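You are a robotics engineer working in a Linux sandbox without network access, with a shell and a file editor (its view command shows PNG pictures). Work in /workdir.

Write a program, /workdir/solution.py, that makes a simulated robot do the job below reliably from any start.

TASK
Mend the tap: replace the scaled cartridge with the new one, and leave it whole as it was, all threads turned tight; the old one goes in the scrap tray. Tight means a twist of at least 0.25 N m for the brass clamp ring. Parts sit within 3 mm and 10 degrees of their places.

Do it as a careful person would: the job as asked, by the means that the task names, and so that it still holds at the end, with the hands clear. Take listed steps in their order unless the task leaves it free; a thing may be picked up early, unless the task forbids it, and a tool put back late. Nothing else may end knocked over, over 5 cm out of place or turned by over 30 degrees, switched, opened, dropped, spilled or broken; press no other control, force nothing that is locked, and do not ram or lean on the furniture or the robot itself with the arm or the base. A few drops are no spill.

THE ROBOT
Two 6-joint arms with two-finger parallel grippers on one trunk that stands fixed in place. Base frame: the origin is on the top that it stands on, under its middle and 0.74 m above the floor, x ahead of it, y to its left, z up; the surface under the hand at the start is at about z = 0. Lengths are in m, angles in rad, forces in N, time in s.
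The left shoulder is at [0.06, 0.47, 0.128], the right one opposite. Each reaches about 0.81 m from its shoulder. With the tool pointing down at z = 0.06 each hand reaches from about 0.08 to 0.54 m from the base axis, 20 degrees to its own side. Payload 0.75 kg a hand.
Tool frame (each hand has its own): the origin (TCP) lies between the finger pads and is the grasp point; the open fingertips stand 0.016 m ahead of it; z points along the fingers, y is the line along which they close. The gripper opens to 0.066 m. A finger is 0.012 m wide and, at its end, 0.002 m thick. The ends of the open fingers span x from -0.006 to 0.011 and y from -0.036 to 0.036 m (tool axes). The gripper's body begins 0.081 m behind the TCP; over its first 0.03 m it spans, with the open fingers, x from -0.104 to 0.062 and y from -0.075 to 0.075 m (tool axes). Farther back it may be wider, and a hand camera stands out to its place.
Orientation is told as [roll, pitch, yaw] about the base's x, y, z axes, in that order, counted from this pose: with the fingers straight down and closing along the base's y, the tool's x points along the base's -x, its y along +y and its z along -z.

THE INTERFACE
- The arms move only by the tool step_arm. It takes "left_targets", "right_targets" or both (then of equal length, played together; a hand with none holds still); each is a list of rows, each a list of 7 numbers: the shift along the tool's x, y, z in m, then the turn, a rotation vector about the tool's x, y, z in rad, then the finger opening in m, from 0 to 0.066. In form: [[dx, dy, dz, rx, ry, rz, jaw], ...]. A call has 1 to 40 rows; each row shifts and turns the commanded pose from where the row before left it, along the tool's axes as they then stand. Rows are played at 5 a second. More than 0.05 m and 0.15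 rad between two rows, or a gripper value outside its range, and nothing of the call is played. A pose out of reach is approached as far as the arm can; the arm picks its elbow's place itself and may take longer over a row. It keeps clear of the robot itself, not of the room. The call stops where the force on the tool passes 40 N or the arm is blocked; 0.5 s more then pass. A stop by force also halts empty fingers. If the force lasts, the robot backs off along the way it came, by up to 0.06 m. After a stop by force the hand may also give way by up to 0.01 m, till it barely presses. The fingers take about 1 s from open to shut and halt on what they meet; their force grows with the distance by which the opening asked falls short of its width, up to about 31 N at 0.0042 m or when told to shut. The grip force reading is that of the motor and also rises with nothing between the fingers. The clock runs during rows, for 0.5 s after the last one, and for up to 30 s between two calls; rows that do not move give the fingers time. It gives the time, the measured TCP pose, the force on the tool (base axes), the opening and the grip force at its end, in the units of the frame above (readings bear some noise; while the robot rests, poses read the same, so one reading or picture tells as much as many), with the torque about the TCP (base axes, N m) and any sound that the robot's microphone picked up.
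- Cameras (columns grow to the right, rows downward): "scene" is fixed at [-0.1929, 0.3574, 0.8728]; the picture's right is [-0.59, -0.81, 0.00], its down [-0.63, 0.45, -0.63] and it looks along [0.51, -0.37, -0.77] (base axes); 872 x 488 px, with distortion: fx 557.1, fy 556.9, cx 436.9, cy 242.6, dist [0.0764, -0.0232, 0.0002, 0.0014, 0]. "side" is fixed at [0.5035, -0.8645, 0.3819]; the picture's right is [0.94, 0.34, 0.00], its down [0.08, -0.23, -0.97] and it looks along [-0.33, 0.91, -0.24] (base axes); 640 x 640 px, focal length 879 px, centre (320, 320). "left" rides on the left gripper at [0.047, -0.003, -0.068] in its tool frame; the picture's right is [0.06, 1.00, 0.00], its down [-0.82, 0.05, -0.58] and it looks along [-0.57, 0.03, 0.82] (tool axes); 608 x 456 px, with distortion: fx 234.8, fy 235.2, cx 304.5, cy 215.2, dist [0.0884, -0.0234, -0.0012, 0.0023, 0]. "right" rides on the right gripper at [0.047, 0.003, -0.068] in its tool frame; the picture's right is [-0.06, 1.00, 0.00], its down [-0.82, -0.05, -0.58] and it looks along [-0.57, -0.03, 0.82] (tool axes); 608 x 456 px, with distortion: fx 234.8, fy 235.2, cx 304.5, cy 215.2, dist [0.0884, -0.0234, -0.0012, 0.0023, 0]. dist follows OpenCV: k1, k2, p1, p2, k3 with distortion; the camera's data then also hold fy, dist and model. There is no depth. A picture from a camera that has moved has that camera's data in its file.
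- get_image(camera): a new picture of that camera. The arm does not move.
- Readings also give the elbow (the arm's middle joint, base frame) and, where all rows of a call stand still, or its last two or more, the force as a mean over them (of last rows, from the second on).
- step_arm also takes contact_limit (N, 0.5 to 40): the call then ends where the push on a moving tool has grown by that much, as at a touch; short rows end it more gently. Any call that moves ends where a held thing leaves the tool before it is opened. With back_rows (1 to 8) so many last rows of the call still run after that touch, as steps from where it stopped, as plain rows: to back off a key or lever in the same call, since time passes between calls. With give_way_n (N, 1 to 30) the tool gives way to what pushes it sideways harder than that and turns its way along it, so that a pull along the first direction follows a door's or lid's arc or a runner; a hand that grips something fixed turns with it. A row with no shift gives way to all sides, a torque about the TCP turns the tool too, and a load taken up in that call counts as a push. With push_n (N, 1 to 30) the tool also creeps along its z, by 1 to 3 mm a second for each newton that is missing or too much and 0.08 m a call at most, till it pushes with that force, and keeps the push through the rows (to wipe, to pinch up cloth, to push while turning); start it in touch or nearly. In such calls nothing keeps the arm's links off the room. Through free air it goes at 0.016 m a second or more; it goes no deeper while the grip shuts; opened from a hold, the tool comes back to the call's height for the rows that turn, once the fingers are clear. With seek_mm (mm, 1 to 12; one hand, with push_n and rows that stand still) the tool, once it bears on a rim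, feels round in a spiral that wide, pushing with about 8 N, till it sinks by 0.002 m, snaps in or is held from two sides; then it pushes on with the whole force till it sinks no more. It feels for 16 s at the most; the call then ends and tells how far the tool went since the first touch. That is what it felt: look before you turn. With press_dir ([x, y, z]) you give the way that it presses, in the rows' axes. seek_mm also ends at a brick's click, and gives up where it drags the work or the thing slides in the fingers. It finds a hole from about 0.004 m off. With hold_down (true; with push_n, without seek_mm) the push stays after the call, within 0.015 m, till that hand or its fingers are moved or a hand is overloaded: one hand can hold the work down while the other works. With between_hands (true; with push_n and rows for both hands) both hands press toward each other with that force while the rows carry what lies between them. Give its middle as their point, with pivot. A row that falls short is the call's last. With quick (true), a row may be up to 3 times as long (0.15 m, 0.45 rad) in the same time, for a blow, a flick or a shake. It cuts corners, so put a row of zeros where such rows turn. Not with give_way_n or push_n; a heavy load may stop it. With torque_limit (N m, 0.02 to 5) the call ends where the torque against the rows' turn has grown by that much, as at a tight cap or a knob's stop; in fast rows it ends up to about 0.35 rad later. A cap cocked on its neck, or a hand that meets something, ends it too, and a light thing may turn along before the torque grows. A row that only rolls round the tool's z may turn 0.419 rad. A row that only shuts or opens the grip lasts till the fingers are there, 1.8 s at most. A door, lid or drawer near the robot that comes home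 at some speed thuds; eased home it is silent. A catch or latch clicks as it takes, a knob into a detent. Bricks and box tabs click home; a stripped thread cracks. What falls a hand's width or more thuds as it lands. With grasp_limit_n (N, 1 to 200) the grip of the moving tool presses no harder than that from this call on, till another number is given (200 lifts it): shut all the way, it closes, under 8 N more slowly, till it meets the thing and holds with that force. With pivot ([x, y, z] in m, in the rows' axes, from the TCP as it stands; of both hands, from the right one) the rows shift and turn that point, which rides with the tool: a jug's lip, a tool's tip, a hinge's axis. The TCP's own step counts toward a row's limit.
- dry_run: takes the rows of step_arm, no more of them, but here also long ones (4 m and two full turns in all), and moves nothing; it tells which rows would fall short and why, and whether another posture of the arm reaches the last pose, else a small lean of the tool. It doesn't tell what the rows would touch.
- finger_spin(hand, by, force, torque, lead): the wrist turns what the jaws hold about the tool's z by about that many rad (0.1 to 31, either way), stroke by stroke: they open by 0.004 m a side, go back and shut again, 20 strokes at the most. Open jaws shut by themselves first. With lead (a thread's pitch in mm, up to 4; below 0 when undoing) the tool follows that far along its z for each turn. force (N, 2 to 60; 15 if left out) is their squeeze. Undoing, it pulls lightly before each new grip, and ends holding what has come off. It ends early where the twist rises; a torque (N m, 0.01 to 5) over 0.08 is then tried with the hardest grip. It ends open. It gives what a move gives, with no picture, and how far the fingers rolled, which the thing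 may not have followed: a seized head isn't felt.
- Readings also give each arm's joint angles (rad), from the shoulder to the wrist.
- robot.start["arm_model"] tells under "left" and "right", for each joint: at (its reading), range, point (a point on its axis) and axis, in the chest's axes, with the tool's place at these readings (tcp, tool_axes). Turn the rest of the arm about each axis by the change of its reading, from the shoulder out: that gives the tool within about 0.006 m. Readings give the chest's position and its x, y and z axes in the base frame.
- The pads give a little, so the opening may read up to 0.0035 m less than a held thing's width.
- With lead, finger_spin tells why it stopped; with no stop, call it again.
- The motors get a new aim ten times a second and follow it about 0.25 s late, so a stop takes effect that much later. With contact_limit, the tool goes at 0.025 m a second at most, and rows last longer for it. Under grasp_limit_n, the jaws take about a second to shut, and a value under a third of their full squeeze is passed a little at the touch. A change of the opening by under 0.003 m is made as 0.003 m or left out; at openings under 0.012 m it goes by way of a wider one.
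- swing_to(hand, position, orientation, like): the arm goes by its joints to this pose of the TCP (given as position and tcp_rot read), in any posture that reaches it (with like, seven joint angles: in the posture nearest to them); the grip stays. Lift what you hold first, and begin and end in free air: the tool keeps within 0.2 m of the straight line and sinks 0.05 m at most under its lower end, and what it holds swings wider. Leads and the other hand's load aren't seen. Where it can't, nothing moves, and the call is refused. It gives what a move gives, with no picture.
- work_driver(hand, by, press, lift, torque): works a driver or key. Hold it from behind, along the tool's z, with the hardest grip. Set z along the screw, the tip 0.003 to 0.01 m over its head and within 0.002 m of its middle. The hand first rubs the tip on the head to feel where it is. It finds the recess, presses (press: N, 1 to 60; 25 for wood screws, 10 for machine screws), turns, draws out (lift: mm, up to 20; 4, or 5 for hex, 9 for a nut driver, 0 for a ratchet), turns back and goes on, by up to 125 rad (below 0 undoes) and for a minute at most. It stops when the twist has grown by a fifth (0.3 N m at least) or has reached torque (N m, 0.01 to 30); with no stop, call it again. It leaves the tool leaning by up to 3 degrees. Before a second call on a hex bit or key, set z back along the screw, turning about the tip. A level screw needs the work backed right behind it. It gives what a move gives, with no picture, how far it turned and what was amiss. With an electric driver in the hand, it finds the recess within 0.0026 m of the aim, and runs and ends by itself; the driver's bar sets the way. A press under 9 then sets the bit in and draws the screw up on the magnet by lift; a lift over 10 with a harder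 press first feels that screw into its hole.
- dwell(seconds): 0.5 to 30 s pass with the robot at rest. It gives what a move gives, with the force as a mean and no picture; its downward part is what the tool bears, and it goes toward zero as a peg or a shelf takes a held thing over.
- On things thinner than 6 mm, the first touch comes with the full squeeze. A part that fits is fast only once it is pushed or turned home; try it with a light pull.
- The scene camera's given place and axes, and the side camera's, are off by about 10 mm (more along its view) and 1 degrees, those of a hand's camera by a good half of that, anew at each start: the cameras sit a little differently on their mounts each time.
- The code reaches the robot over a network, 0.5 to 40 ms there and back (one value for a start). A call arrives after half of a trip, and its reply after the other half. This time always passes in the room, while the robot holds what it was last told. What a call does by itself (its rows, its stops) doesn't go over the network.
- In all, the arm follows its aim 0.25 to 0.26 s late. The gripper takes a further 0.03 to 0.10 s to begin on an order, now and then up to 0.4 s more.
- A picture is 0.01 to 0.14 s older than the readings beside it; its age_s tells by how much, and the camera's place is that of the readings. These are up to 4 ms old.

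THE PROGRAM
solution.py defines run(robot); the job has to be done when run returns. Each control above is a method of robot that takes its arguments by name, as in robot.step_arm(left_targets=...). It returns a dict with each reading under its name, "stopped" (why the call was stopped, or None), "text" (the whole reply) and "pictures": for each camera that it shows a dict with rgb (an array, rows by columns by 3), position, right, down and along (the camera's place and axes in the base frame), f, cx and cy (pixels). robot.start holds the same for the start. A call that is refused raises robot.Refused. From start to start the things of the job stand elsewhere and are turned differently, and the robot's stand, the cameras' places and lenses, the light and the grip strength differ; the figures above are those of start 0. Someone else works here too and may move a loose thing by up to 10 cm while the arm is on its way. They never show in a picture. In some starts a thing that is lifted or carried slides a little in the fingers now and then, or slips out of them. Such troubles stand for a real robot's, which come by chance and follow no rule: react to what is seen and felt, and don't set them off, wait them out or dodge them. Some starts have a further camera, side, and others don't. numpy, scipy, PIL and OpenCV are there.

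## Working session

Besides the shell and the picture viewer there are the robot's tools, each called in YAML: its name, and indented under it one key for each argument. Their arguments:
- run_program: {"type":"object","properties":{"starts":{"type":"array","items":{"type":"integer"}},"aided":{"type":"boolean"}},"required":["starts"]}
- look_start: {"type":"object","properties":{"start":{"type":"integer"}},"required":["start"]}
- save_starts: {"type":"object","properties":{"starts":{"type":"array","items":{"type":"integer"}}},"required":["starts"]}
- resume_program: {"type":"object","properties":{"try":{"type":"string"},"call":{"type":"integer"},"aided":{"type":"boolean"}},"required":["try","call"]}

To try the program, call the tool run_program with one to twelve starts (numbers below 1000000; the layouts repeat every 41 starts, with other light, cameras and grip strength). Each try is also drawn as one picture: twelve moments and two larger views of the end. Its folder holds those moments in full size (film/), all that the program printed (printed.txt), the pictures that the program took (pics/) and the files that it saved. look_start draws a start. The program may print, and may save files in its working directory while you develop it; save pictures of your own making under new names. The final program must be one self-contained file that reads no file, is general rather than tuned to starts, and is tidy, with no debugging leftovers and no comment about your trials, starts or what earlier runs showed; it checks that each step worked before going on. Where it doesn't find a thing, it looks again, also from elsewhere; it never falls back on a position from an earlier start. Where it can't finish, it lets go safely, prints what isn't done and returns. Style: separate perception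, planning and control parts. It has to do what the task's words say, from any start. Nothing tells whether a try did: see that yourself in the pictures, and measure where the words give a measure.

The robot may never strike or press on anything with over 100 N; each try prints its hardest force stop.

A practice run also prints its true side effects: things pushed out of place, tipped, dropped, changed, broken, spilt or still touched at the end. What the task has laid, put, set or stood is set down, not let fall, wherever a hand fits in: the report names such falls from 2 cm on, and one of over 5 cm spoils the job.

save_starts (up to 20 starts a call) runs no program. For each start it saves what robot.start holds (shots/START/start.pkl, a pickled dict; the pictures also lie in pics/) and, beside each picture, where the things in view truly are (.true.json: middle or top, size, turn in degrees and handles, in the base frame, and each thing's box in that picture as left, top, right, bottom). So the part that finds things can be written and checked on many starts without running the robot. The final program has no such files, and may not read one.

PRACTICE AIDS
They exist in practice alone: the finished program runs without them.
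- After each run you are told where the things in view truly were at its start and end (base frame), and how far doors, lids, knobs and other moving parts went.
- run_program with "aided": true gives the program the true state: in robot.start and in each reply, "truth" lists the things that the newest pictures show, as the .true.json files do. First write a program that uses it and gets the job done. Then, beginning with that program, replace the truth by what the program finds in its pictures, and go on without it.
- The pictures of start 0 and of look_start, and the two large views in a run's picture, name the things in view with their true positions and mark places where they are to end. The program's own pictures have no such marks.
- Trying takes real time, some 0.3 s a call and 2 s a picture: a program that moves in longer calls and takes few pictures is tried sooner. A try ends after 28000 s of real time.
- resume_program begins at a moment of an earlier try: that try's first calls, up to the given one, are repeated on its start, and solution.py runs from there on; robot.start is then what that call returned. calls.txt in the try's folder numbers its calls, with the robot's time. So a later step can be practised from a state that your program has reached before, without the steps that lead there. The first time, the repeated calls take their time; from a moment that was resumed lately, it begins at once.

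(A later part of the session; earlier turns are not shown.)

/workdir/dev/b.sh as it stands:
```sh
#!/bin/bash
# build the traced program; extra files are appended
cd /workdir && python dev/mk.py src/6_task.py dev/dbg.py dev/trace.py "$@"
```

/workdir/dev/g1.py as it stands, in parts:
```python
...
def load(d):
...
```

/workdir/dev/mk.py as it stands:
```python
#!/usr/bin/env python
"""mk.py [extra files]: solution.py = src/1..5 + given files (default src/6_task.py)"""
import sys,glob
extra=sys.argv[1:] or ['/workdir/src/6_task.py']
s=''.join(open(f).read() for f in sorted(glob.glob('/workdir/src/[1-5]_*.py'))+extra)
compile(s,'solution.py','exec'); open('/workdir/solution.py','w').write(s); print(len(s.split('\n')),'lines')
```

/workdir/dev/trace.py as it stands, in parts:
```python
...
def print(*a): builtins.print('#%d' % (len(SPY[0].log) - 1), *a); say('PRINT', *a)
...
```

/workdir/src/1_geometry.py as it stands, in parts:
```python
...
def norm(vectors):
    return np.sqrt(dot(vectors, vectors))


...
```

run_program:
  starts: [0,3,16]
  aided: true

```text
start 0: the program ran to its end; ended at 367 s after 203 calls; force stops 0; side effects: none; picture: runs/023_start0/film.png
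truly, at the start (base frame, m): spare basin tap middle [0.226, 0.099, 0.055], turned -75.0 degrees; new cartridge middle [0.302, 0.354, 0.042], turned -153.0 degrees; chrome dome middle [0.245, 0.105, 0.117], turned -75.0 degrees; chrome lever middle [0.207, 0.094, 0.15], turned -75.0 degrees; scrap top [0.244, -0.141, 0.004], turned -81.0 degrees; cartridge board middle [0.257, 0.362, 0.004], turned -61.0 degrees; tap leaflet middle [0.527, 0.162, 0.133], turned -81.0 degrees; blue shorts middle [0.539, -0.299, 0.033], its own corners (two of the hem, then the upper outer ends) [[0.493, -0.289, 0.001], [0.502, -0.419, 0.001], [0.607, -0.417, 0.006], [0.632, -0.269, 0.002]], the middle of its top edge [0.559, -0.375, 0.001], 18% lying open
truly, at the end (base frame, m): spare basin tap middle [0.227, 0.1, 0.055], turned -74.0 degrees; new cartridge middle [0.302, 0.354, 0.042], turned -153.0 degrees; brass clamp ring middle [0.246, 0.106, 0.117], turned 143.0 degrees; chrome dome middle [0.274, 0.531, 0.019], turned 0.0 degrees; chrome lever middle [0.126, 0.22, 0.009], turned -30.0 degrees; scaled cartridge middle [0.246, 0.104, 0.118], turned -74.0 degrees; scrap top [0.244, -0.141, 0.004], turned -81.0 degrees; tap leaflet middle [0.527, 0.162, 0.133], turned -81.0 degrees; cartridge board middle [0.257, 0.362, 0.004], turned -61.0 degrees; scrap tray middle [0.244, -0.141, 0.018], turned -81.0 degrees; blue shorts middle [0.539, -0.299, 0.033], its own corners (two of the hem, then the upper outer ends) [[0.493, -0.289, 0.001], [0.502, -0.419, 0.001], [0.607, -0.417, 0.006], [0.632, -0.269, 0.002]], the middle of its top edge [0.559, -0.375, 0.001], 18% lying open
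truly, parts that move: iron heat dial turns from 0 (shut) to 270 (open) degrees: 0 at the start, 0 to 0 on the way, 0 at the end
#192 Trouble: the clamp ring slipped out of the fingers.
t = f(pictures, *a, **k)
                                                          ~^^^^^^^^^^^^^^^^^^^
  File "solution.py", line 1904, in locate
    def locate(pictures, shape, guess, belief, widest=6 * MM, keep=4): return Matcher(pictures, shape, guess, belief).fit(widest, keep)
                                                                              ~~~~~~~^^^^^^^^^^^^^^^^^^^^^^^^^^^^^^^^
  File "solution.py", line 593, in __init__
    self.in_pivot = inverse(belief.pivot) @ guess
                            ^^^^^^^^^^^^
AttributeError: 'numpy.ndarray' object has no attribute 'pivot'

start 3: the program ran to its end; ended at 439 s after 253 calls; force stops 1, the hardest at 40 N; side effects: none; picture: runs/023_start3/film.png
truly, at the start (base frame, m): spare basin tap middle [0.22, 0.049, 0.055], turned -114.0 degrees; new cartridge middle [0.151, 0.339, 0.017], turned 96.0 degrees; chrome dome middle [0.238, 0.041, 0.117], turned -114.0 degrees; chrome lever middle [0.202, 0.057, 0.15], turned -114.0 degrees; scrap top [0.314, -0.257, 0.004], turned -96.0 degrees; tap leaflet middle [0.532, 0.119, 0.133], turned -90.0 degrees; scrap tray middle [0.314, -0.257, 0.018], turned -96.0 degrees; cartridge board middle [0.264, 0.38, 0.004], turned -75.0 degrees; blue shorts middle [0.539, -0.299, 0.033], its own corners (two of the hem, then the upper outer ends) [[0.493, -0.289, 0.001], [0.502, -0.419, 0.001], [0.607, -0.417, 0.006], [0.632, -0.269, 0.002]], the middle of its top edge [0.559, -0.375, 0.001], 18% lying open
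truly, at the end (base frame, m): spare basin tap middle [0.22, 0.049, 0.055], turned -114.0 degrees; new cartridge middle [0.151, 0.339, 0.017], turned 96.0 degrees; brass clamp ring middle [0.358, 0.163, 0.012], turned -56.0 degrees; chrome dome middle [0.263, 0.215, 0.019], turned -90.0 degrees; chrome lever middle [0.134, 0.185, 0.009], turned -29.0 degrees; scaled cartridge middle [0.313, -0.256, 0.038], turned -149.0 degrees; scrap top [0.314, -0.257, 0.004], turned -96.0 degrees; cartridge board middle [0.264, 0.38, 0.004], turned -75.0 degrees; scrap tray middle [0.314, -0.257, 0.018], turned -96.0 degrees; blue shorts middle [0.539, -0.299, 0.033], its own corners (two of the hem, then the upper outer ends) [[0.493, -0.289, 0.001], [0.502, -0.419, 0.001], [0.607, -0.417, 0.006], [0.632, -0.269, 0.002]], the middle of its top edge [0.559, -0.375, 0.001], 18% lying open; tap leaflet middle [0.532, 0.119, 0.133], turned -90.0 degrees
t = f(pictures, *a, **k)
                                                          ~^^^^^^^^^^^^^^^^^^^
  File "solution.py", line 1904, in locate
    def locate(pictures, shape, guess, belief, widest=6 * MM, keep=4): return Matcher(pictures, shape, guess, belief).fit(widest, keep)
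                                                                              ~~~~~~~^^^^^^^^^^^^^^^^^^^^^^^^^^^^^^^^
  File "solution.py", line 593, in __init__
    self.in_pivot = inverse(belief.pivot) @ guess
                            ^^^^^^^^^^^^
AttributeError: 'numpy.ndarray' object has no attribute 'pivot'

start 16: the program ran to its end; ended at 448 s after 256 calls; force stops 1, the hardest at 40 N; side effects: none; picture: runs/023_start16/film.png
truly, at the start (base frame, m): spare basin tap middle [0.244, 0.068, 0.055], turned -107.0 degrees; new cartridge middle [0.133, 0.253, 0.034], turned -165.0 degrees; chrome dome middle [0.263, 0.062, 0.117], turned -107.0 degrees; chrome lever middle [0.225, 0.074, 0.15], turned -107.0 degrees; scrap top [0.211, -0.281, 0.004], turned -112.0 degrees; cartridge board middle [0.279, 0.288, 0.004], turned -96.0 degrees; tap leaflet middle [0.51, 0.016, 0.133], turned -84.0 degrees; scrap tray middle [0.211, -0.281, 0.018], turned -112.0 degrees; blue shorts middle [0.489, -0.349, 0.033], its own corners (two of the hem, then the upper outer ends) [[0.443, -0.339, 0.001], [0.452, -0.469, 0.001], [0.557, -0.467, 0.006], [0.582, -0.319, 0.002]], the middle of its top edge [0.509, -0.425, 0.001], 18% lying open
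truly, at the end (base frame, m): spare basin tap middle [0.244, 0.069, 0.055], turned -107.0 degrees; new cartridge middle [0.133, 0.253, 0.034], turned -165.0 degrees; brass clamp ring middle [0.432, 0.334, 0.012], turned 2.0 degrees; chrome dome middle [0.281, 0.433, 0.019], turned -61.0 degrees; chrome lever middle [0.077, 0.122, 0.009], turned -1.0 degrees; scaled cartridge middle [0.208, -0.282, 0.038], turned -121.0 degrees; scrap top [0.211, -0.281, 0.004], turned -112.0 degrees; cartridge board middle [0.279, 0.288, 0.004], turned -96.0 degrees; scrap tray middle [0.211, -0.281, 0.018], turned -112.0 degrees; blue shorts middle [0.489, -0.349, 0.033], its own corners (two of the hem, then the upper outer ends) [[0.443, -0.339, 0.001], [0.452, -0.469, 0.001], [0.557, -0.467, 0.006], [0.582, -0.319, 0.002]], the middle of its top edge [0.509, -0.425, 0.001], 18% lying open; tap leaflet middle [0.51, 0.016, 0.133], turned -84.0 degrees
t = f(pictures, *a, **k)
                                                          ~^^^^^^^^^^^^^^^^^^^
  File "solution.py", line 1904, in locate
    def locate(pictures, shape, guess, belief, widest=6 * MM, keep=4): return Matcher(pictures, shape, guess, belief).fit(widest, keep)
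                                                                              ~~~~~~~^^^^^^^^^^^^^^^^^^^^^^^^^^^^^^^^
  File "solution.py", line 593, in __init__
    self.in_pivot = inverse(belief.pivot) @ guess
                            ^^^^^^^^^^^^
AttributeError: 'numpy.ndarray' object has no attribute 'pivot'
```

```bash
cd /workdir && sed -i '/^def locate/d' dev/dbg.py && dev/b.sh && tail -32 runs/023_start0/dev.txt | cut -c1-220 | head -24
```

```text
2012 lines
                    ~~~~~~~^^^^^^^^^^^^^^^^^^^^^^^^^^^^^^^^^^^^
  File "solution.py", line 1856, in persist
    step()
    ~~~~^^
  File "solution.py", line 1871, in <lambda>
    ('take off the clamp ring', lambda: fitter.take_off(bench.ring)),
                                        ~~~~~~~~~~~~~~~^^^^^^^^^^^^
  File "solution.py", line 1952, in g
    try: r = f(s, *a, **k)
             ~^^^^^^^^^^^^
  File "solution.py", line 1698, in take_off
    self.scout.find(part)
    ~~~~~~~~~~~~~~~^^^^^^
  File "solution.py", line 1536, in find
    if 0 < thing.doubt <= doubt and (doubt == CLOSE or self._search(thing, doubt)):
                                                       ~~~~~~~~~~~~^^^^^^^^^^^^^^
  File "solution.py", line 1952, in g
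    try: r = f(s, *a, **k)
             ~^^^^^^^^^^^^
  File "solution.py", line 1559, in _search
    fit = locate(pictures, self.bench, thing, region & self.bench.clear if doubt == NEARBY else region, 4)
  File "solution.py", line 1993, in g
    thing = thing_of(*a); t0 = time.process_time(); fit = f(pictures, *a, **k)
                                                          ~^^^^^^^^^^^^^^^^^^^
```

run_program:
  starts: [0,3,16,26]
  aided: true

```text
start 0: the program ran to its end; ended at 995 s after 543 calls; force stops 3, the hardest at 68 N; side effects: none; picture: runs/024_start0/film.png
truly, at the start (base frame, m): spare basin tap middle [0.226, 0.099, 0.055], turned -75.0 degrees; new cartridge middle [0.302, 0.354, 0.042], turned -153.0 degrees; chrome dome middle [0.245, 0.105, 0.117], turned -75.0 degrees; chrome lever middle [0.207, 0.094, 0.15], turned -75.0 degrees; scrap top [0.244, -0.141, 0.004], turned -81.0 degrees; cartridge board middle [0.257, 0.362, 0.004], turned -61.0 degrees; tap leaflet middle [0.527, 0.162, 0.133], turned -81.0 degrees; blue shorts middle [0.539, -0.299, 0.033], its own corners (two of the hem, then the upper outer ends) [[0.493, -0.289, 0.001], [0.502, -0.419, 0.001], [0.607, -0.417, 0.006], [0.632, -0.269, 0.002]], the middle of its top edge [0.559, -0.375, 0.001], 18% lying open
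truly, at the end (base frame, m): spare basin tap middle [0.366, 0.524, 0.055], turned 15.0 degrees; new cartridge middle [0.362, 0.544, 0.118], turned 18.0 degrees; brass clamp ring middle [0.361, 0.543, 0.115], turned 96.0 degrees; chrome dome middle [0.148, 0.301, 0.019], turned -78.0 degrees; chrome lever middle [0.121, 0.163, 0.012], turned 12.0 degrees; scaled cartridge middle [0.245, -0.142, 0.038], turned -90.0 degrees; scrap top [0.244, -0.141, 0.004], turned -81.0 degrees; cartridge board middle [0.228, 0.498, 0.004], turned 15.0 degrees; scrap tray middle [0.244, -0.141, 0.018], turned -81.0 degrees; blue shorts middle [0.539, -0.299, 0.033], its own corners (two of the hem, then the upper outer ends) [[0.493, -0.289, 0.001], [0.502, -0.419, 0.001], [0.607, -0.417, 0.006], [0.632, -0.269, 0.002]], the middle of its top edge [0.559, -0.375, 0.001], 18% lying open; tap leaflet middle [0.527, 0.162, 0.133], turned -81.0 degrees
truly, parts that move: iron heat dial turns from 0 (shut) to 270 (open) degrees: 0 at the start, 0 to 0 on the way, 0 at the end
#92 Trouble: the lever slipped out of the fingers.
#426 Trouble: the clamp ring does not come off.
#494 Trouble: the clamp ring does not come off.
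#515 Trouble: the clamp ring does not come off.
#518 Trouble: the left arm was stopped on its way.
#521 Trouble: the left arm was stopped on its way.
#525 Trouble: the clamp ring slipped out of the fingers.
#540 Trouble: the left arm was stopped on its way.
#543 Not done: screw the clamp ring tight; fit the dome; fit the lever.

start 3: the program ran to its end; ended at 1457 s after 829 calls; force stops 2, the hardest at 40 N; side effects: none; picture: runs/024_start3/film.png
truly, at the start (base frame, m): spare basin tap middle [0.22, 0.049, 0.055], turned -114.0 degrees; new cartridge middle [0.151, 0.339, 0.017], turned 96.0 degrees; chrome dome middle [0.238, 0.041, 0.117], turned -114.0 degrees; chrome lever middle [0.202, 0.057, 0.15], turned -114.0 degrees; scrap top [0.314, -0.257, 0.004], turned -96.0 degrees; tap leaflet middle [0.532, 0.119, 0.133], turned -90.0 degrees; scrap tray middle [0.314, -0.257, 0.018], turned -96.0 degrees; cartridge board middle [0.264, 0.38, 0.004], turned -75.0 degrees; blue shorts middle [0.539, -0.299, 0.033], its own corners (two of the hem, then the upper outer ends) [[0.493, -0.289, 0.001], [0.502, -0.419, 0.001], [0.607, -0.417, 0.006], [0.632, -0.269, 0.002]], the middle of its top edge [0.559, -0.375, 0.001], 18% lying open
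truly, at the end (base frame, m): spare basin tap middle [0.22, 0.043, 0.055], turned -112.0 degrees; new cartridge middle [0.238, 0.035, 0.118], turned -113.0 degrees; brass clamp ring middle [0.239, 0.036, 0.115], turned 5.0 degrees; chrome dome middle [0.263, 0.227, 0.019], turned -91.0 degrees; chrome lever middle [0.135, 0.185, 0.009], turned -31.0 degrees; scaled cartridge middle [0.312, -0.258, 0.038], turned -149.0 degrees; scrap top [0.314, -0.257, 0.004], turned -96.0 degrees; cartridge board middle [0.264, 0.38, 0.004], turned -75.0 degrees; scrap tray middle [0.314, -0.257, 0.018], turned -96.0 degrees; blue shorts middle [0.539, -0.299, 0.033], its own corners (two of the hem, then the upper outer ends) [[0.493, -0.289, 0.001], [0.502, -0.419, 0.001], [0.607, -0.417, 0.006], [0.632, -0.269, 0.002]], the middle of its top edge [0.559, -0.375, 0.001], 18% lying open
#447 Trouble: the clamp ring does not come off.
#511 Trouble: the clamp ring does not come off.
#573 Trouble: the clamp ring does not come off.
#651 Trouble: the clamp ring does not come off.
#705 Trouble: the clamp ring does not come off.
#763 Trouble: the clamp ring does not come off.
#821 Trouble: the clamp ring does not come off.
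#829 Not done: screw the clamp ring tight; fit the dome; fit the lever.

start 16: the program ran to its end; ended at 859 s after 522 calls; force stops 3, the hardest at 40 N; side effects: none; picture: runs/024_start16/film.png
truly, at the start (base frame, m): spare basin tap middle [0.244, 0.068, 0.055], turned -107.0 degrees; new cartridge middle [0.133, 0.253, 0.034], turned -165.0 degrees; chrome dome middle [0.263, 0.062, 0.117], turned -107.0 degrees; chrome lever middle [0.225, 0.074, 0.15], turned -107.0 degrees; scrap top [0.211, -0.281, 0.004], turned -112.0 degrees; cartridge board middle [0.279, 0.288, 0.004], turned -96.0 degrees; tap leaflet middle [0.51, 0.016, 0.133], turned -84.0 degrees; scrap tray middle [0.211, -0.281, 0.018], turned -112.0 degrees; blue shorts middle [0.489, -0.349, 0.033], its own corners (two of the hem, then the upper outer ends) [[0.443, -0.339, 0.001], [0.452, -0.469, 0.001], [0.557, -0.467, 0.006], [0.582, -0.319, 0.002]], the middle of its top edge [0.509, -0.425, 0.001], 18% lying open
truly, at the end (base frame, m): spare basin tap middle [0.23, 0.106, 0.055], turned -107.0 degrees; new cartridge middle [0.248, 0.098, 0.118], turned -107.0 degrees; brass clamp ring middle [0.249, 0.1, 0.115], turned -76.0 degrees; chrome dome middle [0.29, 0.433, 0.019], turned -61.0 degrees; chrome lever middle [0.08, 0.118, 0.009], turned -1.0 degrees; scaled cartridge middle [0.207, -0.281, 0.038], turned -120.0 degrees; scrap top [0.211, -0.281, 0.004], turned -112.0 degrees; cartridge board middle [0.279, 0.288, 0.004], turned -96.0 degrees; scrap tray middle [0.211, -0.281, 0.018], turned -112.0 degrees; tap leaflet middle [0.567, 0.014, 0.133], turned -99.0 degrees; blue shorts middle [0.489, -0.349, 0.033], its own corners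 (two of the hem, then the upper outer ends) [[0.443, -0.339, 0.001], [0.452, -0.469, 0.001], [0.557, -0.467, 0.006], [0.582, -0.319, 0.002]], the middle of its top edge [0.509, -0.425, 0.001], 18% lying open
#315 Trouble: the clamp ring is not where it was.
#447 Trouble: the clamp ring does not come off.
#466 Trouble: the clamp ring does not come off.
#481 Trouble: the clamp ring does not come off.
#499 Trouble: the clamp ring does not come off.
#502 Trouble: the left arm was stopped on its way.
#505 Trouble: the left arm was stopped on its way.
#507 Trouble: the clamp ring slipped out of the fingers.
#512 Trouble: the left arm was stopped on its way.
#514 Trouble: the left arm was stopped on its way.
#516 Trouble: the left arm was stopped on its way.
#518 Trouble: the left arm was stopped on its way.
#520 Trouble: the left arm was stopped on its way.
#522 Trouble: the left arm was stopped on its way.
#522 Not done: screw the clamp ring tight; fit the dome; fit the lever.

start 26: the program ran to its end; ended at 745 s after 450 calls; force stops 9, the hardest at 45 N; side effects: tp body is still touched; tp ring is still touched; picture: runs/024_start26/film.png
truly, at the start (base frame, m): spare basin tap middle [0.19, 0.059, 0.055], turned -59.0 degrees; new cartridge middle [0.188, 0.309, 0.037], turned -178.0 degrees; chrome dome middle [0.208, 0.069, 0.117], turned -59.0 degrees; chrome lever middle [0.174, 0.049, 0.15], turned -59.0 degrees; scrap top [0.247, -0.23, 0.004], turned -63.0 degrees; cartridge board middle [0.271, 0.324, 0.004], turned -73.0 degrees; tap leaflet middle [0.529, 0.143, 0.133], turned -91.0 degrees; scrap tray middle [0.247, -0.23, 0.018], turned -63.0 degrees; blue shorts middle [0.539, -0.299, 0.033], its own corners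 (two of the hem, then the upper outer ends) [[0.493, -0.289, 0.001], [0.502, -0.419, 0.001], [0.607, -0.417, 0.006], [0.632, -0.269, 0.002]], the middle of its top edge [0.559, -0.375, 0.001], 18% lying open
truly, at the end (base frame, m): spare basin tap middle [0.293, 0.465, 0.055], turned -15.0 degrees; new cartridge middle [0.301, 0.484, 0.118], turned -18.0 degrees; brass clamp ring middle [0.299, 0.485, 0.115], turned 135.0 degrees; chrome dome middle [0.407, 0.316, 0.019], turned -127.0 degrees; chrome lever middle [0.114, 0.188, 0.009], turned -10.0 degrees; scaled cartridge middle [0.249, -0.229, 0.038], turned 1.0 degrees; scrap top [0.247, -0.23, 0.004], turned -63.0 degrees; cartridge board middle [0.326, 0.626, 0.004], turned -110.0 degrees; scrap tray middle [0.247, -0.23, 0.018], turned -63.0 degrees; tap leaflet middle [0.53, 0.143, 0.133], turned -91.0 degrees; blue shorts middle [0.539, -0.299, 0.033], its own corners (two of the hem, then the upper outer ends) [[0.493, -0.289, 0.001], [0.502, -0.419, 0.001], [0.607, -0.417, 0.006], [0.632, -0.269, 0.002]], the middle of its top edge [0.559, -0.375, 0.001], 18% lying open; iron middle [0.14, 0.87, 0.215], turned 70.0 degrees
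#401 Trouble: the clamp ring does not come off.
#415 Trouble: the clamp ring does not come off.
#431 Trouble: the clamp ring does not come off.
#434 Trouble: the left arm was stopped on its way.
#437 Trouble: the left arm was stopped on its way.
#441 Trouble: the left arm was stopped on its way.
#444 Trouble: the left arm was stopped on its way.
#450 Trouble: the left arm was stopped on its way.
#450 Trouble: there is no place to put the clamp ring.
#450 Trouble: there is no place to put the clamp ring.
#450 Trouble: there is no place to put the clamp ring.
#450 Trouble: there is no place to put the clamp ring.
#450 Trouble: there is no place to put the clamp ring.
#450 Trouble: there is no place to put the clamp ring.
#450 Not done: screw the clamp ring tight; fit the dome; fit the lever.
```

```bash
cd /workdir; awk '/fit_ring/{f=1} f' runs/024_start26/dev.txt | cut -c1-190 | head -120
```

```text
#303  fit_ring t=492
#303   _slide_on clamp ring t=492
#303     plan clamp ring L 0.83 w 50 lean 0 roll -77 -> lean 0 at [0.206 0.069 0.1  ] 0.1s
#303     plan clamp ring R none 0.0s
#307     refit_thing clamp ring 0.57 moved [ 0.1 -0.1 -0.3] yaw -0.2 tilt 0.6 lean 0.6 yaw -150.4 | true@307 [0.282, 0.483, 0.012] d=[-2 -3  1] yaw 62.0 tilt 0 0.0s
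#309     refit_thing clamp ring 0.45 moved [ 0.1  0.5 -0.3] yaw 0.1 tilt 0.8 lean 1.4 yaw -150.3 | true@309 [0.282, 0.483, 0.012] d=[-1 -3  0] yaw 62.0 tilt 0 0.1s
#311     pinch clamp ring 0.0487 force 32.9
#315     refit_held clamp ring 0.51 moved [-1.  -0.2  0.2] yaw -0.5 tilt 1.6 lean 1.4 yaw -59.8 | true@315 [0.25, 0.082, 0.173] d=[-3 -2  0] yaw 153.0 tilt 1 0.1s
#315     refit_tap tap 0.65 moved [-0.5 -0.5  0.7] yaw -0.1 tilt 0.1 lean 0.3 yaw -59.3 | true@315 [0.19, 0.059, 0.055] d=[-2 -1  0] yaw -59.0 tilt 0 0.1s
#319     press F=-0 in tap [[ 0.  -0.2 13.4] mm, lean [ 0.  -0.1], yaw 0.1] w 0.0487 Fz 6.4
#320     press F=-0 in tap [[ 0.3 -0.5 10.3] mm, lean [-0.2 -0. ], yaw -0.4] w 0.0487 Fz 5.4
#321     press F=-0 in tap [[0.4 0.1 7.5] mm, lean [-0.3 -0.1], yaw -0.1] w 0.0487 Fz 5.0
#322    press F=-0 in tap [[ 0.2 -0.1  4.3] mm, lean [-0.3 -0.1], yaw 0.1] w 0.0484 Fz 8.7
#323    press F=-0 in tap [[ 0.2 -0.   4.2] mm, lean [-0.2  0.1], yaw -0.2] w 0.0484 Fz 16.8
#323   _leave_on_tap left t=525
#328     refit_tap tap 0.64 moved [ 0.3  0.1 -0.1] yaw 0.3 tilt 0.5 lean 0.2 yaw -59.0 | true@328 [0.19, 0.059, 0.055] d=[-2 -1  0] yaw -59.0 tilt 0 0.1s
#328   _screw_down t=530
#331     refit_tap tap 0.60 moved [ 0.   0.3 -0. ] yaw -0.2 tilt 0.6 lean 0.4 yaw -59.1 | true@331 [0.19, 0.059, 0.055] d=[-2 -1  0] yaw -59.0 tilt 0 0.1s
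#333     refit_tap tap 0.55 moved [-0.  0. -0.] yaw 0.1 tilt 0.1 lean 0.5 yaw -59.1 | true@333 [0.19, 0.059, 0.055] d=[-2 -1  0] yaw -59.0 tilt 0 0.1s
#335     pinch clamp ring 0.0502 force 33.1
#336     press F=-3 z 126.6 w 0.0502 Fz 16.0
#338     roll -324.0 at -161.5 M 0.11 z 124.6 w 0.0502
#341     roll 0.7 at -160.8 M -0.08 z 124.7 w 0.0661
#345     pinch clamp ring 0.0493 force 32.8
#346     press F=-3 z 126.4 w 0.0493 Fz 17.0
#348     roll -324.0 at -161.1 M 0.05 z 124.4 w 0.049
#351     roll 1.4 at -159.9 M -0.05 z 124.3 w 0.0661
#357     pinch clamp ring 0.0487 force 32.7
#358     press F=-3 z 124.9 w 0.0487 Fz 17.6
#360     roll -324.0 at -161.2 M 0.05 z 123.4 w 0.0484
#363     roll 1.0 at -160.5 M -0.1 z 123.5 w 0.0655
#368     pinch clamp ring 0.0496 force 33.1
#369     press F=-3 z 127.5 w 0.0496 Fz 14.3
#370     STOP step_arm stopped in row 23 (left hand): the torque grew by the amount asked; the commanded pose is  []
#371     roll -324.0 at 40.6 M 0.01 z 126.8 w 0.0493
#374    _unscrew t=645
#377      refit_tap tap 0.48 moved [ 0.1 -0.2 -0.5] yaw -0.2 tilt 0.3 lean 0.6 yaw -59.2 | true@377 [0.19, 0.059, 0.055] d=[-1 -1 -1] yaw -59.0 tilt 0 0.1s
#380      refit_tap tap 0.42 moved [0.2 0.3 0.6] yaw 0.3 tilt 0.2 lean 0.4 yaw -58.9 | true@380 [0.19, 0.059, 0.055] d=[-1 -1  0] yaw -59.0 tilt 0 0.1s
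#382      pinch clamp ring 0.0484 force 33.0
#383      roll 324.0 at 160.0 M -0.06 z 126.9 w 0.0484
#386      roll -1.5 at 158.7 M 0.01 z 127.0 w 0.0655
#394      pinch clamp ring 0.0493 force 32.9
#395      roll 324.0 at 160.3 M -0.09 z 128.1 w 0.0493
#397      pinch clamp ring 0.0493 force 32.6
#398      press F=0 in tap [[-2.4  1.7  5.7] mm, lean [ 0.7 -0.4], yaw -0.1] w 0.0493 Fz -19.7
#399      press F=4 in tap [[-2.4  1.5  6.7] mm, lean [ 0.7 -0.4], yaw -0.1] w 0.0487 Fz -24.8
#400      press F=4 in tap [[-2.3  1.3  6.8] mm, lean [ 0.6 -0.5], yaw -0.1] w 0.0487 Fz -23.5
#401      press F=8 in tap [[-2.7  0.2  7.2] mm, lean [ 0.8 -0.2], yaw -0.5] w 0.0487 Fz -24.4
#401  PRINT Trouble: the clamp ring does not come off.
#401  _leave_on_tap left t=692
#406    refit_tap tap 0.44 moved [-0.7  3.6 -0.4] yaw 2.1 tilt 0.2 lean 0.3 yaw -56.9 | true@406 [0.191, 0.062, 0.055] d=[-3 -1  0] yaw -57.0 tilt 0 0.1s
#406  fit_ring t=696
#406   _slide_on clamp ring t=696
#406     plan clamp ring L 0.59 w 50 lean 0 roll -2 -> lean 0 at [0.205 0.072 0.1  ] 0.1s
#406     plan clamp ring R 0.83 w 50 lean 10 roll -3 -> lean 10 at [0.205 0.072 0.1  ] 0.0s
#408     refit_tap tap 0.50 moved [0.4 0.1 0.1] yaw 0.1 tilt 0.3 lean 0.3 yaw -56.7 | true@408 [0.191, 0.062, 0.055] d=[-2 -1  0] yaw -57.0 tilt 0 0.1s
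#410     refit_tap tap 0.38 moved [ 0.   1.  -0.2] yaw 0.1 tilt 0.3 lean 0.3 yaw -56.6 | true@410 [0.191, 0.062, 0.055] d=[-2  0 -1] yaw -57.0 tilt 0 0.1s
#412     pinch clamp ring 0.0499 force 33.1
#413     press F=0 in tap [[-1.   0.7  7.3] mm, lean [ 0.3 -0.3], yaw -0.3] w 0.0499 Fz -16.0
#414     press F=4 in tap [[-2.   1.1  7.7] mm, lean [ 0.6 -0.3], yaw -0.6] w 0.0499 Fz -22.3
#415     press F=8 in tap [[-1.9  0.5  8.2] mm, lean [ 0.7 -0.2], yaw -0.5] w 0.0499 Fz -23.1
#415  PRINT Trouble: the clamp ring does not come off.
#415  _leave_on_tap left t=709
#420    refit_tap tap 0.47 moved [0.6 1.3 0.3] yaw 1.3 tilt 0.4 lean 0.3 yaw -55.3 | true@420 [0.192, 0.064, 0.055] d=[-2 -1  0] yaw -55.0 tilt 0 0.1s
#420  fit_ring t=713
#420   _slide_on clamp ring t=713
#420     plan clamp ring L 0.60 w 50 lean 0 roll 13 -> lean 0 at [0.206 0.075 0.101] 0.1s
#420     plan clamp ring R 0.82 w 50 lean 9 roll -4 -> lean 9 at [0.206 0.075 0.101] 0.0s
#422     refit_tap tap 0.45 moved [-0.2  0.3 -0.1] yaw -0.0 tilt 0.1 lean 0.2 yaw -55.3 | true@422 [0.192, 0.064, 0.055] d=[-3  0  0] yaw -55.0 tilt 0 0.1s
#424     refit_tap tap 0.41 moved [ 0.2  0.5 -0. ] yaw 0.1 tilt 0.2 lean 0.1 yaw -55.2 | true@424 [0.192, 0.064, 0.055] d=[-2  0  0] yaw -55.0 tilt 0 0.1s
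#427     pinch clamp ring 0.0493 force 32.7
#428     press F=0 in tap [[-1.4  1.   8.4] mm, lean [ 0.4 -0.1], yaw -0.4] w 0.049 Fz -17.0
#429     press F=4 in tap [[-2.9  1.2  9. ] mm, lean [ 0.8 -0.4], yaw -0.7] w 0.049 Fz -20.3
#430     press F=8 in tap [[-1.7  1.  10. ] mm, lean [ 0.7 -0.2], yaw -0.4] w 0.049 Fz -26.5
#431     press F=8 in tap [[-1.1  0.9 10.2] mm, lean [ 0.4 -0.2], yaw -0.7] w 0.049 Fz -24.3
#431  PRINT Trouble: the clamp ring does not come off.
#431  put_aside left t=723
#433   STOP step_arm stopped in row 4 (left hand): the force on the tool passed its limit at 40 N (the readings []
#434  PRINT Trouble: the left arm was stopped on its way.
#434  put_aside left t=727
#436   STOP step_arm stopped in row 4 (left hand): the force on the tool passed its limit at 40 N (the readings []
#437  PRINT Trouble: the left arm was stopped on its way.
#437  put_aside left t=730
#440   STOP step_arm stopped in row 3 (left hand): the force on the tool passed its limit at 40 N (the readings []
#441  PRINT Trouble: the left arm was stopped on its way.
#441  put_aside left t=737
#443   STOP step_arm stopped in row 3 (left hand): the force on the tool passed its limit at 44 N (the readings []
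#444  PRINT Trouble: the left arm was stopped on its way.
#444  put_aside left t=740
#447    refit_held clamp ring 0.46 moved [-3.7 -0.3  4.4] yaw 0.6 tilt 3.7 lean 2.1 yaw 0.5 | true@447 [0.323, 0.482, 0.115] d=[-1 -3  1] yaw 135.0 tilt 0 0.1s
#447   set_down left . t=741
#449    STOP step_arm stopped in row 3 (left hand): the force on the tool passed its limit at 45 N (the readings []
#450  PRINT Trouble: the left arm was stopped on its way.
#450  put_aside left t=745
#450  PRINT Trouble: there is no place to put the clamp ring.
#450  put_aside left t=745
#450  PRINT Trouble: there is no place to put the clamp ring.
#450  put_aside left t=745
#450  PRINT Trouble: there is no place to put the clamp ring.
#450  put_aside left t=745
#450  PRINT Trouble: there is no place to put the clamp ring.
#450  put_aside left t=745
#450  PRINT Trouble: there is no place to put the clamp ring.
#450  put_aside left t=745
#450  PRINT Trouble: there is no place to put the clamp ring.
#450  PRINT Not done: screw the clamp ring tight; fit the dome; fit the lever.
```

```bash
cd /workdir && cat > dev/moves.py <<'EOF'
"""moves.py RUN... : when did things truly move (from the truth in the log)"""
import pickle,sys,numpy as np
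for run in sys.argv[1:]:
    L=pickle.load(open(f'/workdir/runs/{run}/log.pkl','rb')); last={}
    for i,(n,a,r) in enumerate(L):
        if isinstance(r,dict):
            for t in r.get('truth') or []:
                if 'centre' not in t or any(k in t['name'] for k in ('lever','dome','ring','d cartridge','new cart')): continue
                o=last.get(t['name']); c=np.array(t['centre'])
                if o and (np.linalg.norm(c-o[1])>0.0015 or abs((t.get('yaw') or 0)-(o[2] or 0))>1.5): print(run,t['name'],'between',o[0],i,((c-o[1])*1000).round(),t.get('yaw'),o[2])
                last[t['name']]=(i,c,t.get('yaw'))
EOF
python dev/moves.py 024_start16 024_start3| head -30; grep -n -B12 -A22 "not where it was" runs/024_start16/dev.txt | cut -c1-200
```

```text
024_start16 spare basin tap between 236 237 [3. 1. 0.] -104.0 -107.0
024_start16 tap leaflet between 339 340 [41. 14.  0.] -94.0 -84.0
024_start16 tap leaflet between 340 341 [7. 1. 0.] -96.0 -94.0
024_start16 tap leaflet between 348 349 [ 1. -2.  0.] -97.0 -96.0
024_start16 tap leaflet between 350 351 [  7. -14.   0.] -99.0 -97.0
024_start16 spare basin tap between 445 446 [ 1. -3.  1.] -104.0 -104.0
024_start16 spare basin tap between 447 448 [ 1.  0. -2.] -103.0 -104.0
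024_start16 spare basin tap between 477 478 [-1.  2.  0.] -102.0 -103.0
024_start16 spare basin tap between 495 496 [-1.  2.  0.] -101.0 -102.0
024_start16 spare basin tap between 497 498 [ 1. -1.  1.] -102.0 -101.0
024_start16 spare basin tap between 499 500 [-1.  4. 48.] -102.0 -102.0
024_start16 spare basin tap between 500 501 [-16.  16. -48.] -103.0 -102.0
024_start16 spare basin tap between 501 502 [ 3. -2. -1.] -105.0 -103.0
024_start16 spare basin tap between 502 503 [-1.  4. 43.] -105.0 -105.0
024_start16 spare basin tap between 503 504 [ -8.  11. -41.] -106.0 -105.0
024_start16 spare basin tap between 504 505 [ 2.  0. -2.] -106.0 -106.0
024_start16 spare basin tap between 505 506 [2. 3. 0.] -107.0 -106.0
024_start3 lamp collar between 99 99 [  0. -68.   0.] -90.0 -90.0
024_start3 lamp collar between 99 99 [  0. -68.   0.] -90.0 -90.0
024_start3 lamp collar between 99 100 [  0. 136.   0.] -90.0 -90.0
024_start3 lamp collar between 100 100 [  0. -68.   0.] -90.0 -90.0
024_start3 lamp collar between 100 100 [  0. -68.   0.] -90.0 -90.0
024_start3 lamp collar between 100 101 [  0. 136.   0.] -90.0 -90.0
024_start3 lamp collar between 101 101 [  0. -68.   0.] -90.0 -90.0
024_start3 lamp collar between 101 101 [  0. -68.   0.] -90.0 -90.0
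024_start3 lamp collar between 101 102 [  0. 136.   0.] -90.0 -90.0
024_start3 lamp collar between 102 102 [  0. -68.   0.] -90.0 -90.0
024_start3 lamp collar between 102 102 [  0. -68.   0.] -90.0 -90.0
024_start3 lamp collar between 102 103 [  0. 136.   0.] -90.0 -90.0
024_start3 lamp collar between 103 103 [  0. -68.   0.] -90.0 -90.0
131-#301    press F=-20 in tap [[0.7 0.3 0.4] mm, lean [-0.5 -0.3], yaw -0.2] w 0.0335 Fz 26.0
132-#302    press F=-24 in tap [[0.7 0.3 0.4] mm, lean [-0.5 -0.3], yaw -0.1] w 0.0335 Fz 25.2
133-#303    press F=-28 in tap [[0.8 0.6 0.1] mm, lean [-0.5 -0.4], yaw -0.0] w 0.0335 Fz 33.4
134-#304    STOP step_arm stopped in row 2 (left hand): the force on the tool passed its limit at 40 N (the readings []
135-#305    press F=-32 in tap [[ 0.8  0.2 -0.6] mm, lean [-0.5 -0.3], yaw -0.1] w 0.0335 Fz 8.0
136-#306   _leave_on_tap left t=506
137-#311     refit_tap tap 0.48 moved [0.  0.1 0.5] yaw -0.1 tilt 0.3 lean 0.1 yaw -103.2 | true@311 [0.248, 0.07, 0.055] d=[3 3 0] yaw -104.0 tilt 0 0.1s
138-#311  fit_ring t=510
139-#311   _slide_on clamp ring t=510
140-#311     plan clamp ring L 0.79 w 50 lean 0 roll -69 -> lean 0 at [0.27  0.069 0.101] 0.1s
141-#311     plan clamp ring R none 0.0s
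142-#315     refit_thing clamp ring 0.09 moved [0.6 2.  0.1] yaw -0.0 tilt 0.0 lean 0.4 yaw 149.5 | true@315 [0.513, 0.322, 0.012] d=[-85  16   1] yaw 6.0 tilt 0 0.0s
143:#315  PRINT Trouble: the clamp ring is not where it was.
144-#316  fit_ring t=519
145-#316   _study clamp ring t=519
146-#327     rummage clamp ring 0.09 moved [ 1.1  9.5 -0.5] yaw 125.8 tilt 2.8 lean 2.4 yaw -84.7 | true@327 [0.513, 0.322, 0.012] d=[-85  24   1] yaw 6.0 tilt 0 4.0s
147-#327     locate clamp ring 0.09 moved [ 1.1  9.5 -0.5] yaw 125.8 tilt 2.8 lean 2.4 yaw -84.7 | true@327 [0.513, 0.322, 0.012] d=[-85  24   1] yaw 6.0 tilt 0 4.0s
148-#327   _search clamp ring 0.14 t=536
149-#334     rummage clamp ring 0.76 moved [86.6 -9.6 -2.6] yaw 149.4 tilt 0.2 lean 0.3 yaw -61.1 | true@334 [0.513, 0.322, 0.012] d=[ 1  5 -1] yaw 6.0 tilt 0 1.3s
150-#334     locate clamp ring 0.76 moved [86.6 -9.6 -2.6] yaw 149.4 tilt 0.2 lean 0.3 yaw -61.1 | true@334 [0.513, 0.322, 0.012] d=[ 1  5 -1] yaw 6.0 tilt 0 1.3s
151-#334   _study clamp ring t=557
152-#346     rummage clamp ring 0.53 moved [-0.2  0.9  2. ] yaw -78.6 tilt 2.5 lean 2.2 yaw -139.7 | true@346 [0.513, 0.322, 0.012] d=[1 6 1] yaw 6.0 tilt 0 3.6s
153-#346     locate clamp ring 0.53 moved [-0.2  0.9  2. ] yaw -78.6 tilt 2.5 lean 2.2 yaw -139.7 | true@346 [0.513, 0.322, 0.012] d=[1 6 1] yaw 6.0 tilt 0 3.6s
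154-#346     study clamp ring 0.52 moved [-0.2  0.9  1.9] yaw -72.3 tilt 0.3 lean 0.0 yaw -133.3 | true@346 [0.513, 0.322, 0.012] d=[1 6 0] yaw 6.0 tilt 0 0.3s
155-#346   _slide_on clamp ring t=585
156-#346     plan clamp ring L 0.64 w 50 lean 0 roll -40 -> lean 0 at [0.27  0.069 0.101] 0.1s
157-#346     plan clamp ring R none 0.0s
158-#350     refit_thing clamp ring 0.55 moved [ 0.8 -0.2 -0.8] yaw -0.6 tilt 0.2 lean 0.2 yaw -134.0 | true@350 [0.513, 0.322, 0.012] d=[1 5 0] yaw 6.0 tilt 0 0.0s
159-#353     refit_thing clamp ring 0.42 moved [-0.1  0.1  0.6] yaw -0.0 tilt 0.7 lean 0.9 yaw -134.0 | true@353 [0.513, 0.322, 0.012] d=[1 5 0] yaw 6.0 tilt 0 0.1s
160-#355     pinch clamp ring 0.0497 force 33.0
161-#359     refit_held clamp ring 0.57 moved [-0.7  0.6  0.7] yaw -0.2 tilt 1.9 lean 2.0 yaw -103.4 | true@359 [0.306, 0.044, 0.178] d=[4 4 0] yaw 37.0 tilt 1 0.1s
162-#359     refit_tap tap 0.65 moved [-0.3  0.   0.2] yaw -0.1 tilt 0.3 lean 0.2 yaw -103.3 | true@359 [0.248, 0.07, 0.055] d=[3 3 0] yaw -104.0 tilt 0 0.1s
163-#364     press F=-0 in tap [[ 1.4  0.6 13.8] mm, lean [-0.4 -0.1], yaw -0.1] w 0.0497 Fz 5.9
164-#365     press F=-0 in tap [[ 0.8  0.4 10.9] mm, lean [-0.3 -0. ], yaw -0.1] w 0.0497 Fz 5.6
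165-#366     press F=-0 in tap [[1.4 0.7 8.1] mm, lean [-0.3 -0.1], yaw -0.1] w 0.0497 Fz 7.9
```

```bash
cd /workdir && sed -n 8,34p runs/024_start0/dev.txt | cut -c1-200; awk '/fit new/{f=1} /fit_ring/{f=0} f' runs/024_start3/dev.txt | cut -c1-200
```

```text
#71     plan lever L 0.48 w 42 lean 0 roll -85 -> lean 10 at [0.145 0.258 0.004] 0.0s
#71     plan lever R 3.80 w 42 lean 19 roll -149 -> lean 29 at [ 0.375 -0.062  0.004] 0.0s
#77     refit_tap tap 0.58 moved [0.2 0.8 0.2] yaw -0.4 tilt 0.1 lean 0.1 yaw -74.6 | true@77 [0.226, 0.099, 0.055] d=[-2  2  0] yaw -75.0 tilt 0 0.2s
#81     refit_tap tap 0.57 moved [-0.2  0.3  0.5] yaw -0.2 tilt 0.1 lean 0.2 yaw -74.8 | true@81 [0.226, 0.099, 0.055] d=[-2  3  1] yaw -75.0 tilt 0 0.2s
#83     pinch lever 0.0396 force 30.7
#84     press F=0 in tap [[-0.3  0.4  0.1] mm, lean [0.1 0. ], yaw 0.3] w 0.0396 Fz -15.2
#85     HEARD pop
#85     press F=4 in tap [[-0.7  0.4  5.4] mm, lean [ 0.3 -0.1], yaw 0.4] w 0.0396 Fz -9.6
#86     press F=4 in tap [[-0.4  0.6  8.7] mm, lean [ 0.3 -0.1], yaw 0.0] w 0.0396 Fz -9.8
#87     press F=4 in tap [[-0.   0.6 12.1] mm, lean [ 0.3 -0.1], yaw 0.0] w 0.0396 Fz -8.5
#88     press F=4 in tap [[ 0.4  0.4 15.7] mm, lean [ 0.2 -0.1], yaw 0.0] w 0.0396 Fz -7.6
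#89     press F=4 in tap [[ 0.2  0.6 19.1] mm, lean [ 0.2 -0.1], yaw 0.3] w 0.0396 Fz -8.2
#89    put_aside left t=182
#91     STOP step_arm stopped in row 6 (left hand): the held thing left the tool; the commanded pose is now the  []
#92     FALL lever from [0.196 0.151 0.178] in tap [[-55.9 -33.5  27.9] mm, lean [ 3.8 -3.1], yaw 20.5]
#92  PRINT Trouble: the lever slipped out of the fingers.
#95  take_off lever t=191
#95   _search lever 0.14 t=191
#102     rummage lever 0.28 moved [-71.1  51.5   4.9] yaw 33.9 tilt 91.3 lean 95.3 yaw 23.6 | true@102 [0.13, 0.165, 0.017] d=[9 1 4] yaw 24.0 tilt 157 2.8s
#102     refit_on_axis lever 0.00 moved [-195.8 -151.3   -3.6] yaw 0.0 tilt 10.5 lean 0.0 yaw 0.0 | true@102 [0.13, 0.165, 0.017] d=[-130 -205   -5] yaw 24.0 tilt 157 2.1s
#102     locate lever 0.28 moved [-71.1  51.5   4.9] yaw 33.9 tilt 91.3 lean 95.3 yaw 23.6 | true@102 [0.13, 0.165, 0.017] d=[9 1 4] yaw 24.0 tilt 157 5.0s
#102   _study lever t=202
#114     rummage lever 0.23 moved [-1.   4.1  1.3] yaw -5.8 tilt 3.5 lean 91.8 yaw 17.3 | true@114 [0.13, 0.165, 0.017] d=[8 5 2] yaw 24.0 tilt 157 6.1s
#114     locate lever 0.23 moved [-1.   4.1  1.3] yaw -5.8 tilt 3.5 lean 91.8 yaw 17.3 | true@114 [0.13, 0.165, 0.017] d=[8 5 2] yaw 24.0 tilt 157 6.1s
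#114   _search lever 0.14 t=233
#121     rummage lever 0.27 moved [-48.1  22.3   0.2] yaw -145.9 tilt 82.4 lean 86.1 yaw -154.8 | true@121 [0.13, 0.165, 0.017] d=[ 3 45 -4] yaw 24.0 tilt 157 3.0s
#121     refit_on_axis lever 0.00 moved [-195.8 -151.3   -3.6] yaw 0.0 tilt 10.5 lean 0.0 yaw 0.0 | true@121 [0.13, 0.165, 0.017] d=[-130 -205   -5] yaw 24.0 tilt 157 2.1s
#232  fit new cartridge t=402
#232   _slide_on new cartridge t=402
#232    _study new cartridge t=402
#245      rummage new cartridge 0.42 moved [ 0.8 -1.2 -1.3] yaw 3.3 tilt 0.3 lean 89.6 yaw -81.5 | true@245 [0.151, 0.339, 0.017] d=[ 7 -6 -1] yaw 96.0 tilt 90 2.4s
#245      locate new cartridge 0.42 moved [ 0.8 -1.2 -1.3] yaw 3.3 tilt 0.3 lean 89.6 yaw -81.5 | true@245 [0.151, 0.339, 0.017] d=[ 7 -6 -1] yaw 96.0 tilt 90 2.4s
#245      study new cartridge 0.49 moved [ 0.8 -0.7 -1.1] yaw -179.5 tilt 0.6 lean 89.3 yaw 95.6 | true@245 [0.151, 0.339, 0.017] d=[ 6 -3 -1] yaw 96.0 tilt 90 0.4s
#245     plan new cartridge L none 0.0s
#245     plan new cartridge R none 0.0s
#245    park new cartridge t=428
#245      plan new cartridge L none 0.1s
#245      plan new cartridge R none 0.1s
#245      plan new cartridge L 1.61 w 35 lean 10 roll 38 -> lean 10 at [0.191 0.338 0.016] 0.0s
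#245      plan new cartridge R none 0.0s
#248      refit_thing new cartridge 0.54 moved [ 0.2 -0.1 -0.1] yaw 0.0 tilt 0.2 lean 89.5 yaw 95.6 | true@248 [0.151, 0.339, 0.017] d=[ 7 -3 -1] yaw 96.0 tilt 90 0.1s
#251      refit_thing new cartridge 0.39 moved [ 0.4 -0.1  0.4] yaw 0.1 tilt 0.2 lean 89.6 yaw 95.5 | true@251 [0.151, 0.339, 0.017] d=[ 7 -3  0] yaw 96.0 tilt 90 0.1s
#253      pinch new cartridge 0.0371 force 31.3
#253     _hand_over left t=440
#257       refit_held new cartridge 0.45 moved [2.3 3.4 4.9] yaw 0.5 tilt 1.9 lean 49.2 yaw 179.9 | true@257 [0.216, -0.006, 0.312] d=[ 5 -3 -1] yaw -177.0 tilt 49 0.2s
#261       refit_offered new cartridge 0.58 moved [-1.2  2.3  0.9] yaw 0.1 tilt 0.6 lean 49.1 yaw -179.8 | true@261 [0.215, -0.005, 0.312] d=[ 5 -1  0] yaw -177.0 tilt 49 0.1s
#265       refit_offered new cartridge 0.59 moved [-0.4  0.8 -0.5] yaw 0.3 tilt 0.4 lean 49.1 yaw -179.6 | true@265 [0.215, -0.005, 0.312] d=[ 5 -1  0] yaw -177.0 tilt 49 0.1s
#267       refit_offered new cartridge 0.53 moved [0.4 0.4 0.3] yaw 1.2 tilt 0.5 lean 49.3 yaw -178.6 | true@267 [0.215, -0.005, 0.312] d=[5 0 0] yaw -177.0 tilt 49 0.1s
#269       pinch new cartridge 0.0337 force 31.1
#272     put_aside right t=469
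#277       refit_held new cartridge 0.45 moved [0.  0.5 1. ] yaw 0.5 tilt 1.3 lean 1.4 yaw 90.3 | true@277 [0.153, -0.058, 0.124] d=[3 0 0] yaw 93.0 tilt 0 0.2s
#277      set_down right . t=486
#280        press F=0 in tap [[167.  -16.5 -83.3] mm, lean [0.3 0. ], yaw -154.3] w 0.0337 Fz 9.8
#284        refit_thing new cartridge 0.58 moved [-0.1 -0.1 -0.2] yaw 0.3 tilt 0.4 lean 0.4 yaw 90.3 | true@284 [0.153, -0.103, 0.034] d=[3 1 0] yaw 93.0 tilt 0 0.0s
#284     plan new cartridge L 0.26 w 35 lean 0 roll -54 -> lean 0 at [0.243 0.039 0.083] 0.0s
#284     plan new cartridge R 0.36 w 35 lean 0 roll 119 -> lean 0 at [0.243 0.039 0.083] 0.0s
#290     refit_thing new cartridge 0.61 moved [ 2.1 -2.8 -0.2] yaw 0.8 tilt 0.6 lean 0.2 yaw 91.1 | true@290 [0.153, -0.103, 0.034] d=[ 5 -2 -1] yaw 93.0 tilt 0 0.0s
#296     refit_thing new cartridge 0.45 moved [-0.4  0.   0. ] yaw 2.0 tilt 0.4 lean 0.6 yaw 93.1 | true@296 [0.153, -0.103, 0.034] d=[ 4 -2  0] yaw 93.0 tilt 0 0.1s
#300     pinch new cartridge 0.0337 force 31.5
#304     refit_held new cartridge 0.43 moved [-0.4 -0.5  1.2] yaw 0.3 tilt 0.6 lean 1.1 yaw -115.5 | true@304 [0.276, 0.059, 0.162] d=[ 6 -2 -1] yaw -116.0 tilt 1 0.1s
#304     refit_tap tap 0.61 moved [ 0.2 -1.4  0.1] yaw 1.1 tilt 0.6 lean 0.6 yaw -114.7 | true@304 [0.22, 0.049, 0.055] d=[ 6 -3  0] yaw -114.0 tilt 0 0.0s
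#311     press F=-0 in tap [[-0.4  0.2 24. ] mm, lean [-0.  -0.1], yaw 0.1] w 0.0337 Fz 8.3
#312     press F=-0 in tap [[-0.4  0.  21.1] mm, lean [-0.  -0.1], yaw 0.2] w 0.0337 Fz 6.6
#313     press F=-0 in tap [[-0.5 -0.1 18.1] mm, lean [-0.1 -0.2], yaw 0.2] w 0.0337 Fz 7.3
#314    press F=-0 in tap [[-0.5 -0.  14.9] mm, lean [-0.1 -0.2], yaw 0.2] w 0.0337 Fz 5.1
#315    press F=-0 in tap [[-0.7  0.  11.7] mm, lean [-0.2 -0.3], yaw 0.1] w 0.0337 Fz 5.7
#316    press F=-0 in tap [[-0.4  0.1  8.9] mm, lean [ 0.  -0.2], yaw 0.1] w 0.0337 Fz 6.4
#317    press F=-0 in tap [[-0.4 -0.1  6.6] mm, lean [-0.  -0.3], yaw 0.1] w 0.0337 Fz 6.1
#318    press F=-0 in tap [[-0.5  0.3  4.9] mm, lean [-0.  -0.3], yaw 0.1] w 0.0337 Fz 6.6
#319    press F=-0 in tap [[-0.6  0.   3.6] mm, lean [-0.  -0.3], yaw 0.2] w 0.0337 Fz 5.4
#320    press F=-0 in tap [[-0.6  0.2  1.7] mm, lean [ 0.  -0.3], yaw 0.2] w 0.0337 Fz 6.8
#321    press F=-0 in tap [[-0.4  0.1  0.5] mm, lean [ 0.  -0.3], yaw 0.2] w 0.0337 Fz 5.4
#322    press F=-0 in tap [[-0.4  0.1  0. ] mm, lean [ 0.  -0.3], yaw 0.2] w 0.0337 Fz 10.1
#323    press F=-4 in tap [[-0.4  0.5 -0.2] mm, lean [-0.1 -0.3], yaw 0.2] w 0.0337 Fz 16.2
#324    press F=-8 in tap [[-0.4  0.5 -0. ] mm, lean [-0.2 -0.4], yaw 0.2] w 0.0337 Fz 11.9
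#325    press F=-12 in tap [[-0.4  0.5 -0. ] mm, lean [-0.2 -0.4], yaw 0.2] w 0.0337 Fz 16.8
#326    press F=-16 in tap [[-0.4  0.5 -0. ] mm, lean [-0.2 -0.4], yaw 0.2] w 0.0337 Fz 26.3
#327    press F=-20 in tap [[-0.4  0.5 -0. ] mm, lean [-0.2 -0.4], yaw 0.2] w 0.0337 Fz 25.3
#328    press F=-24 in tap [[-0.4  0.5 -0. ] mm, lean [-0.3 -0.4], yaw 0.3] w 0.0337 Fz 29.8
#329    press F=-28 in tap [[-0.4  0.5 -0.1] mm, lean [-0.3 -0.4], yaw 0.2] w 0.0337 Fz 34.4
#330    STOP step_arm stopped in row 2 (left hand): the force on the tool passed its limit at 40 N (the readings []
#331    press F=-32 in tap [[-0.6  0.4 -1.3] mm, lean [-0.3 -0.4], yaw 0.3] w 0.0337 Fz 7.5
#332    press F=-32 in tap [[-0.8  0.3 -1.2] mm, lean [-0.3 -0.4], yaw 0.2] w 0.0337 Fz 32.4
#333   _leave_on_tap left t=554
#338     refit_tap tap 0.61 moved [-0.4  0.1  0.3] yaw 0.1 tilt 0.5 lean 0.1 yaw -114.6 | true@338 [0.22, 0.049, 0.055] d=[ 5 -3  0] yaw -114.0 tilt 0 0.1s
```

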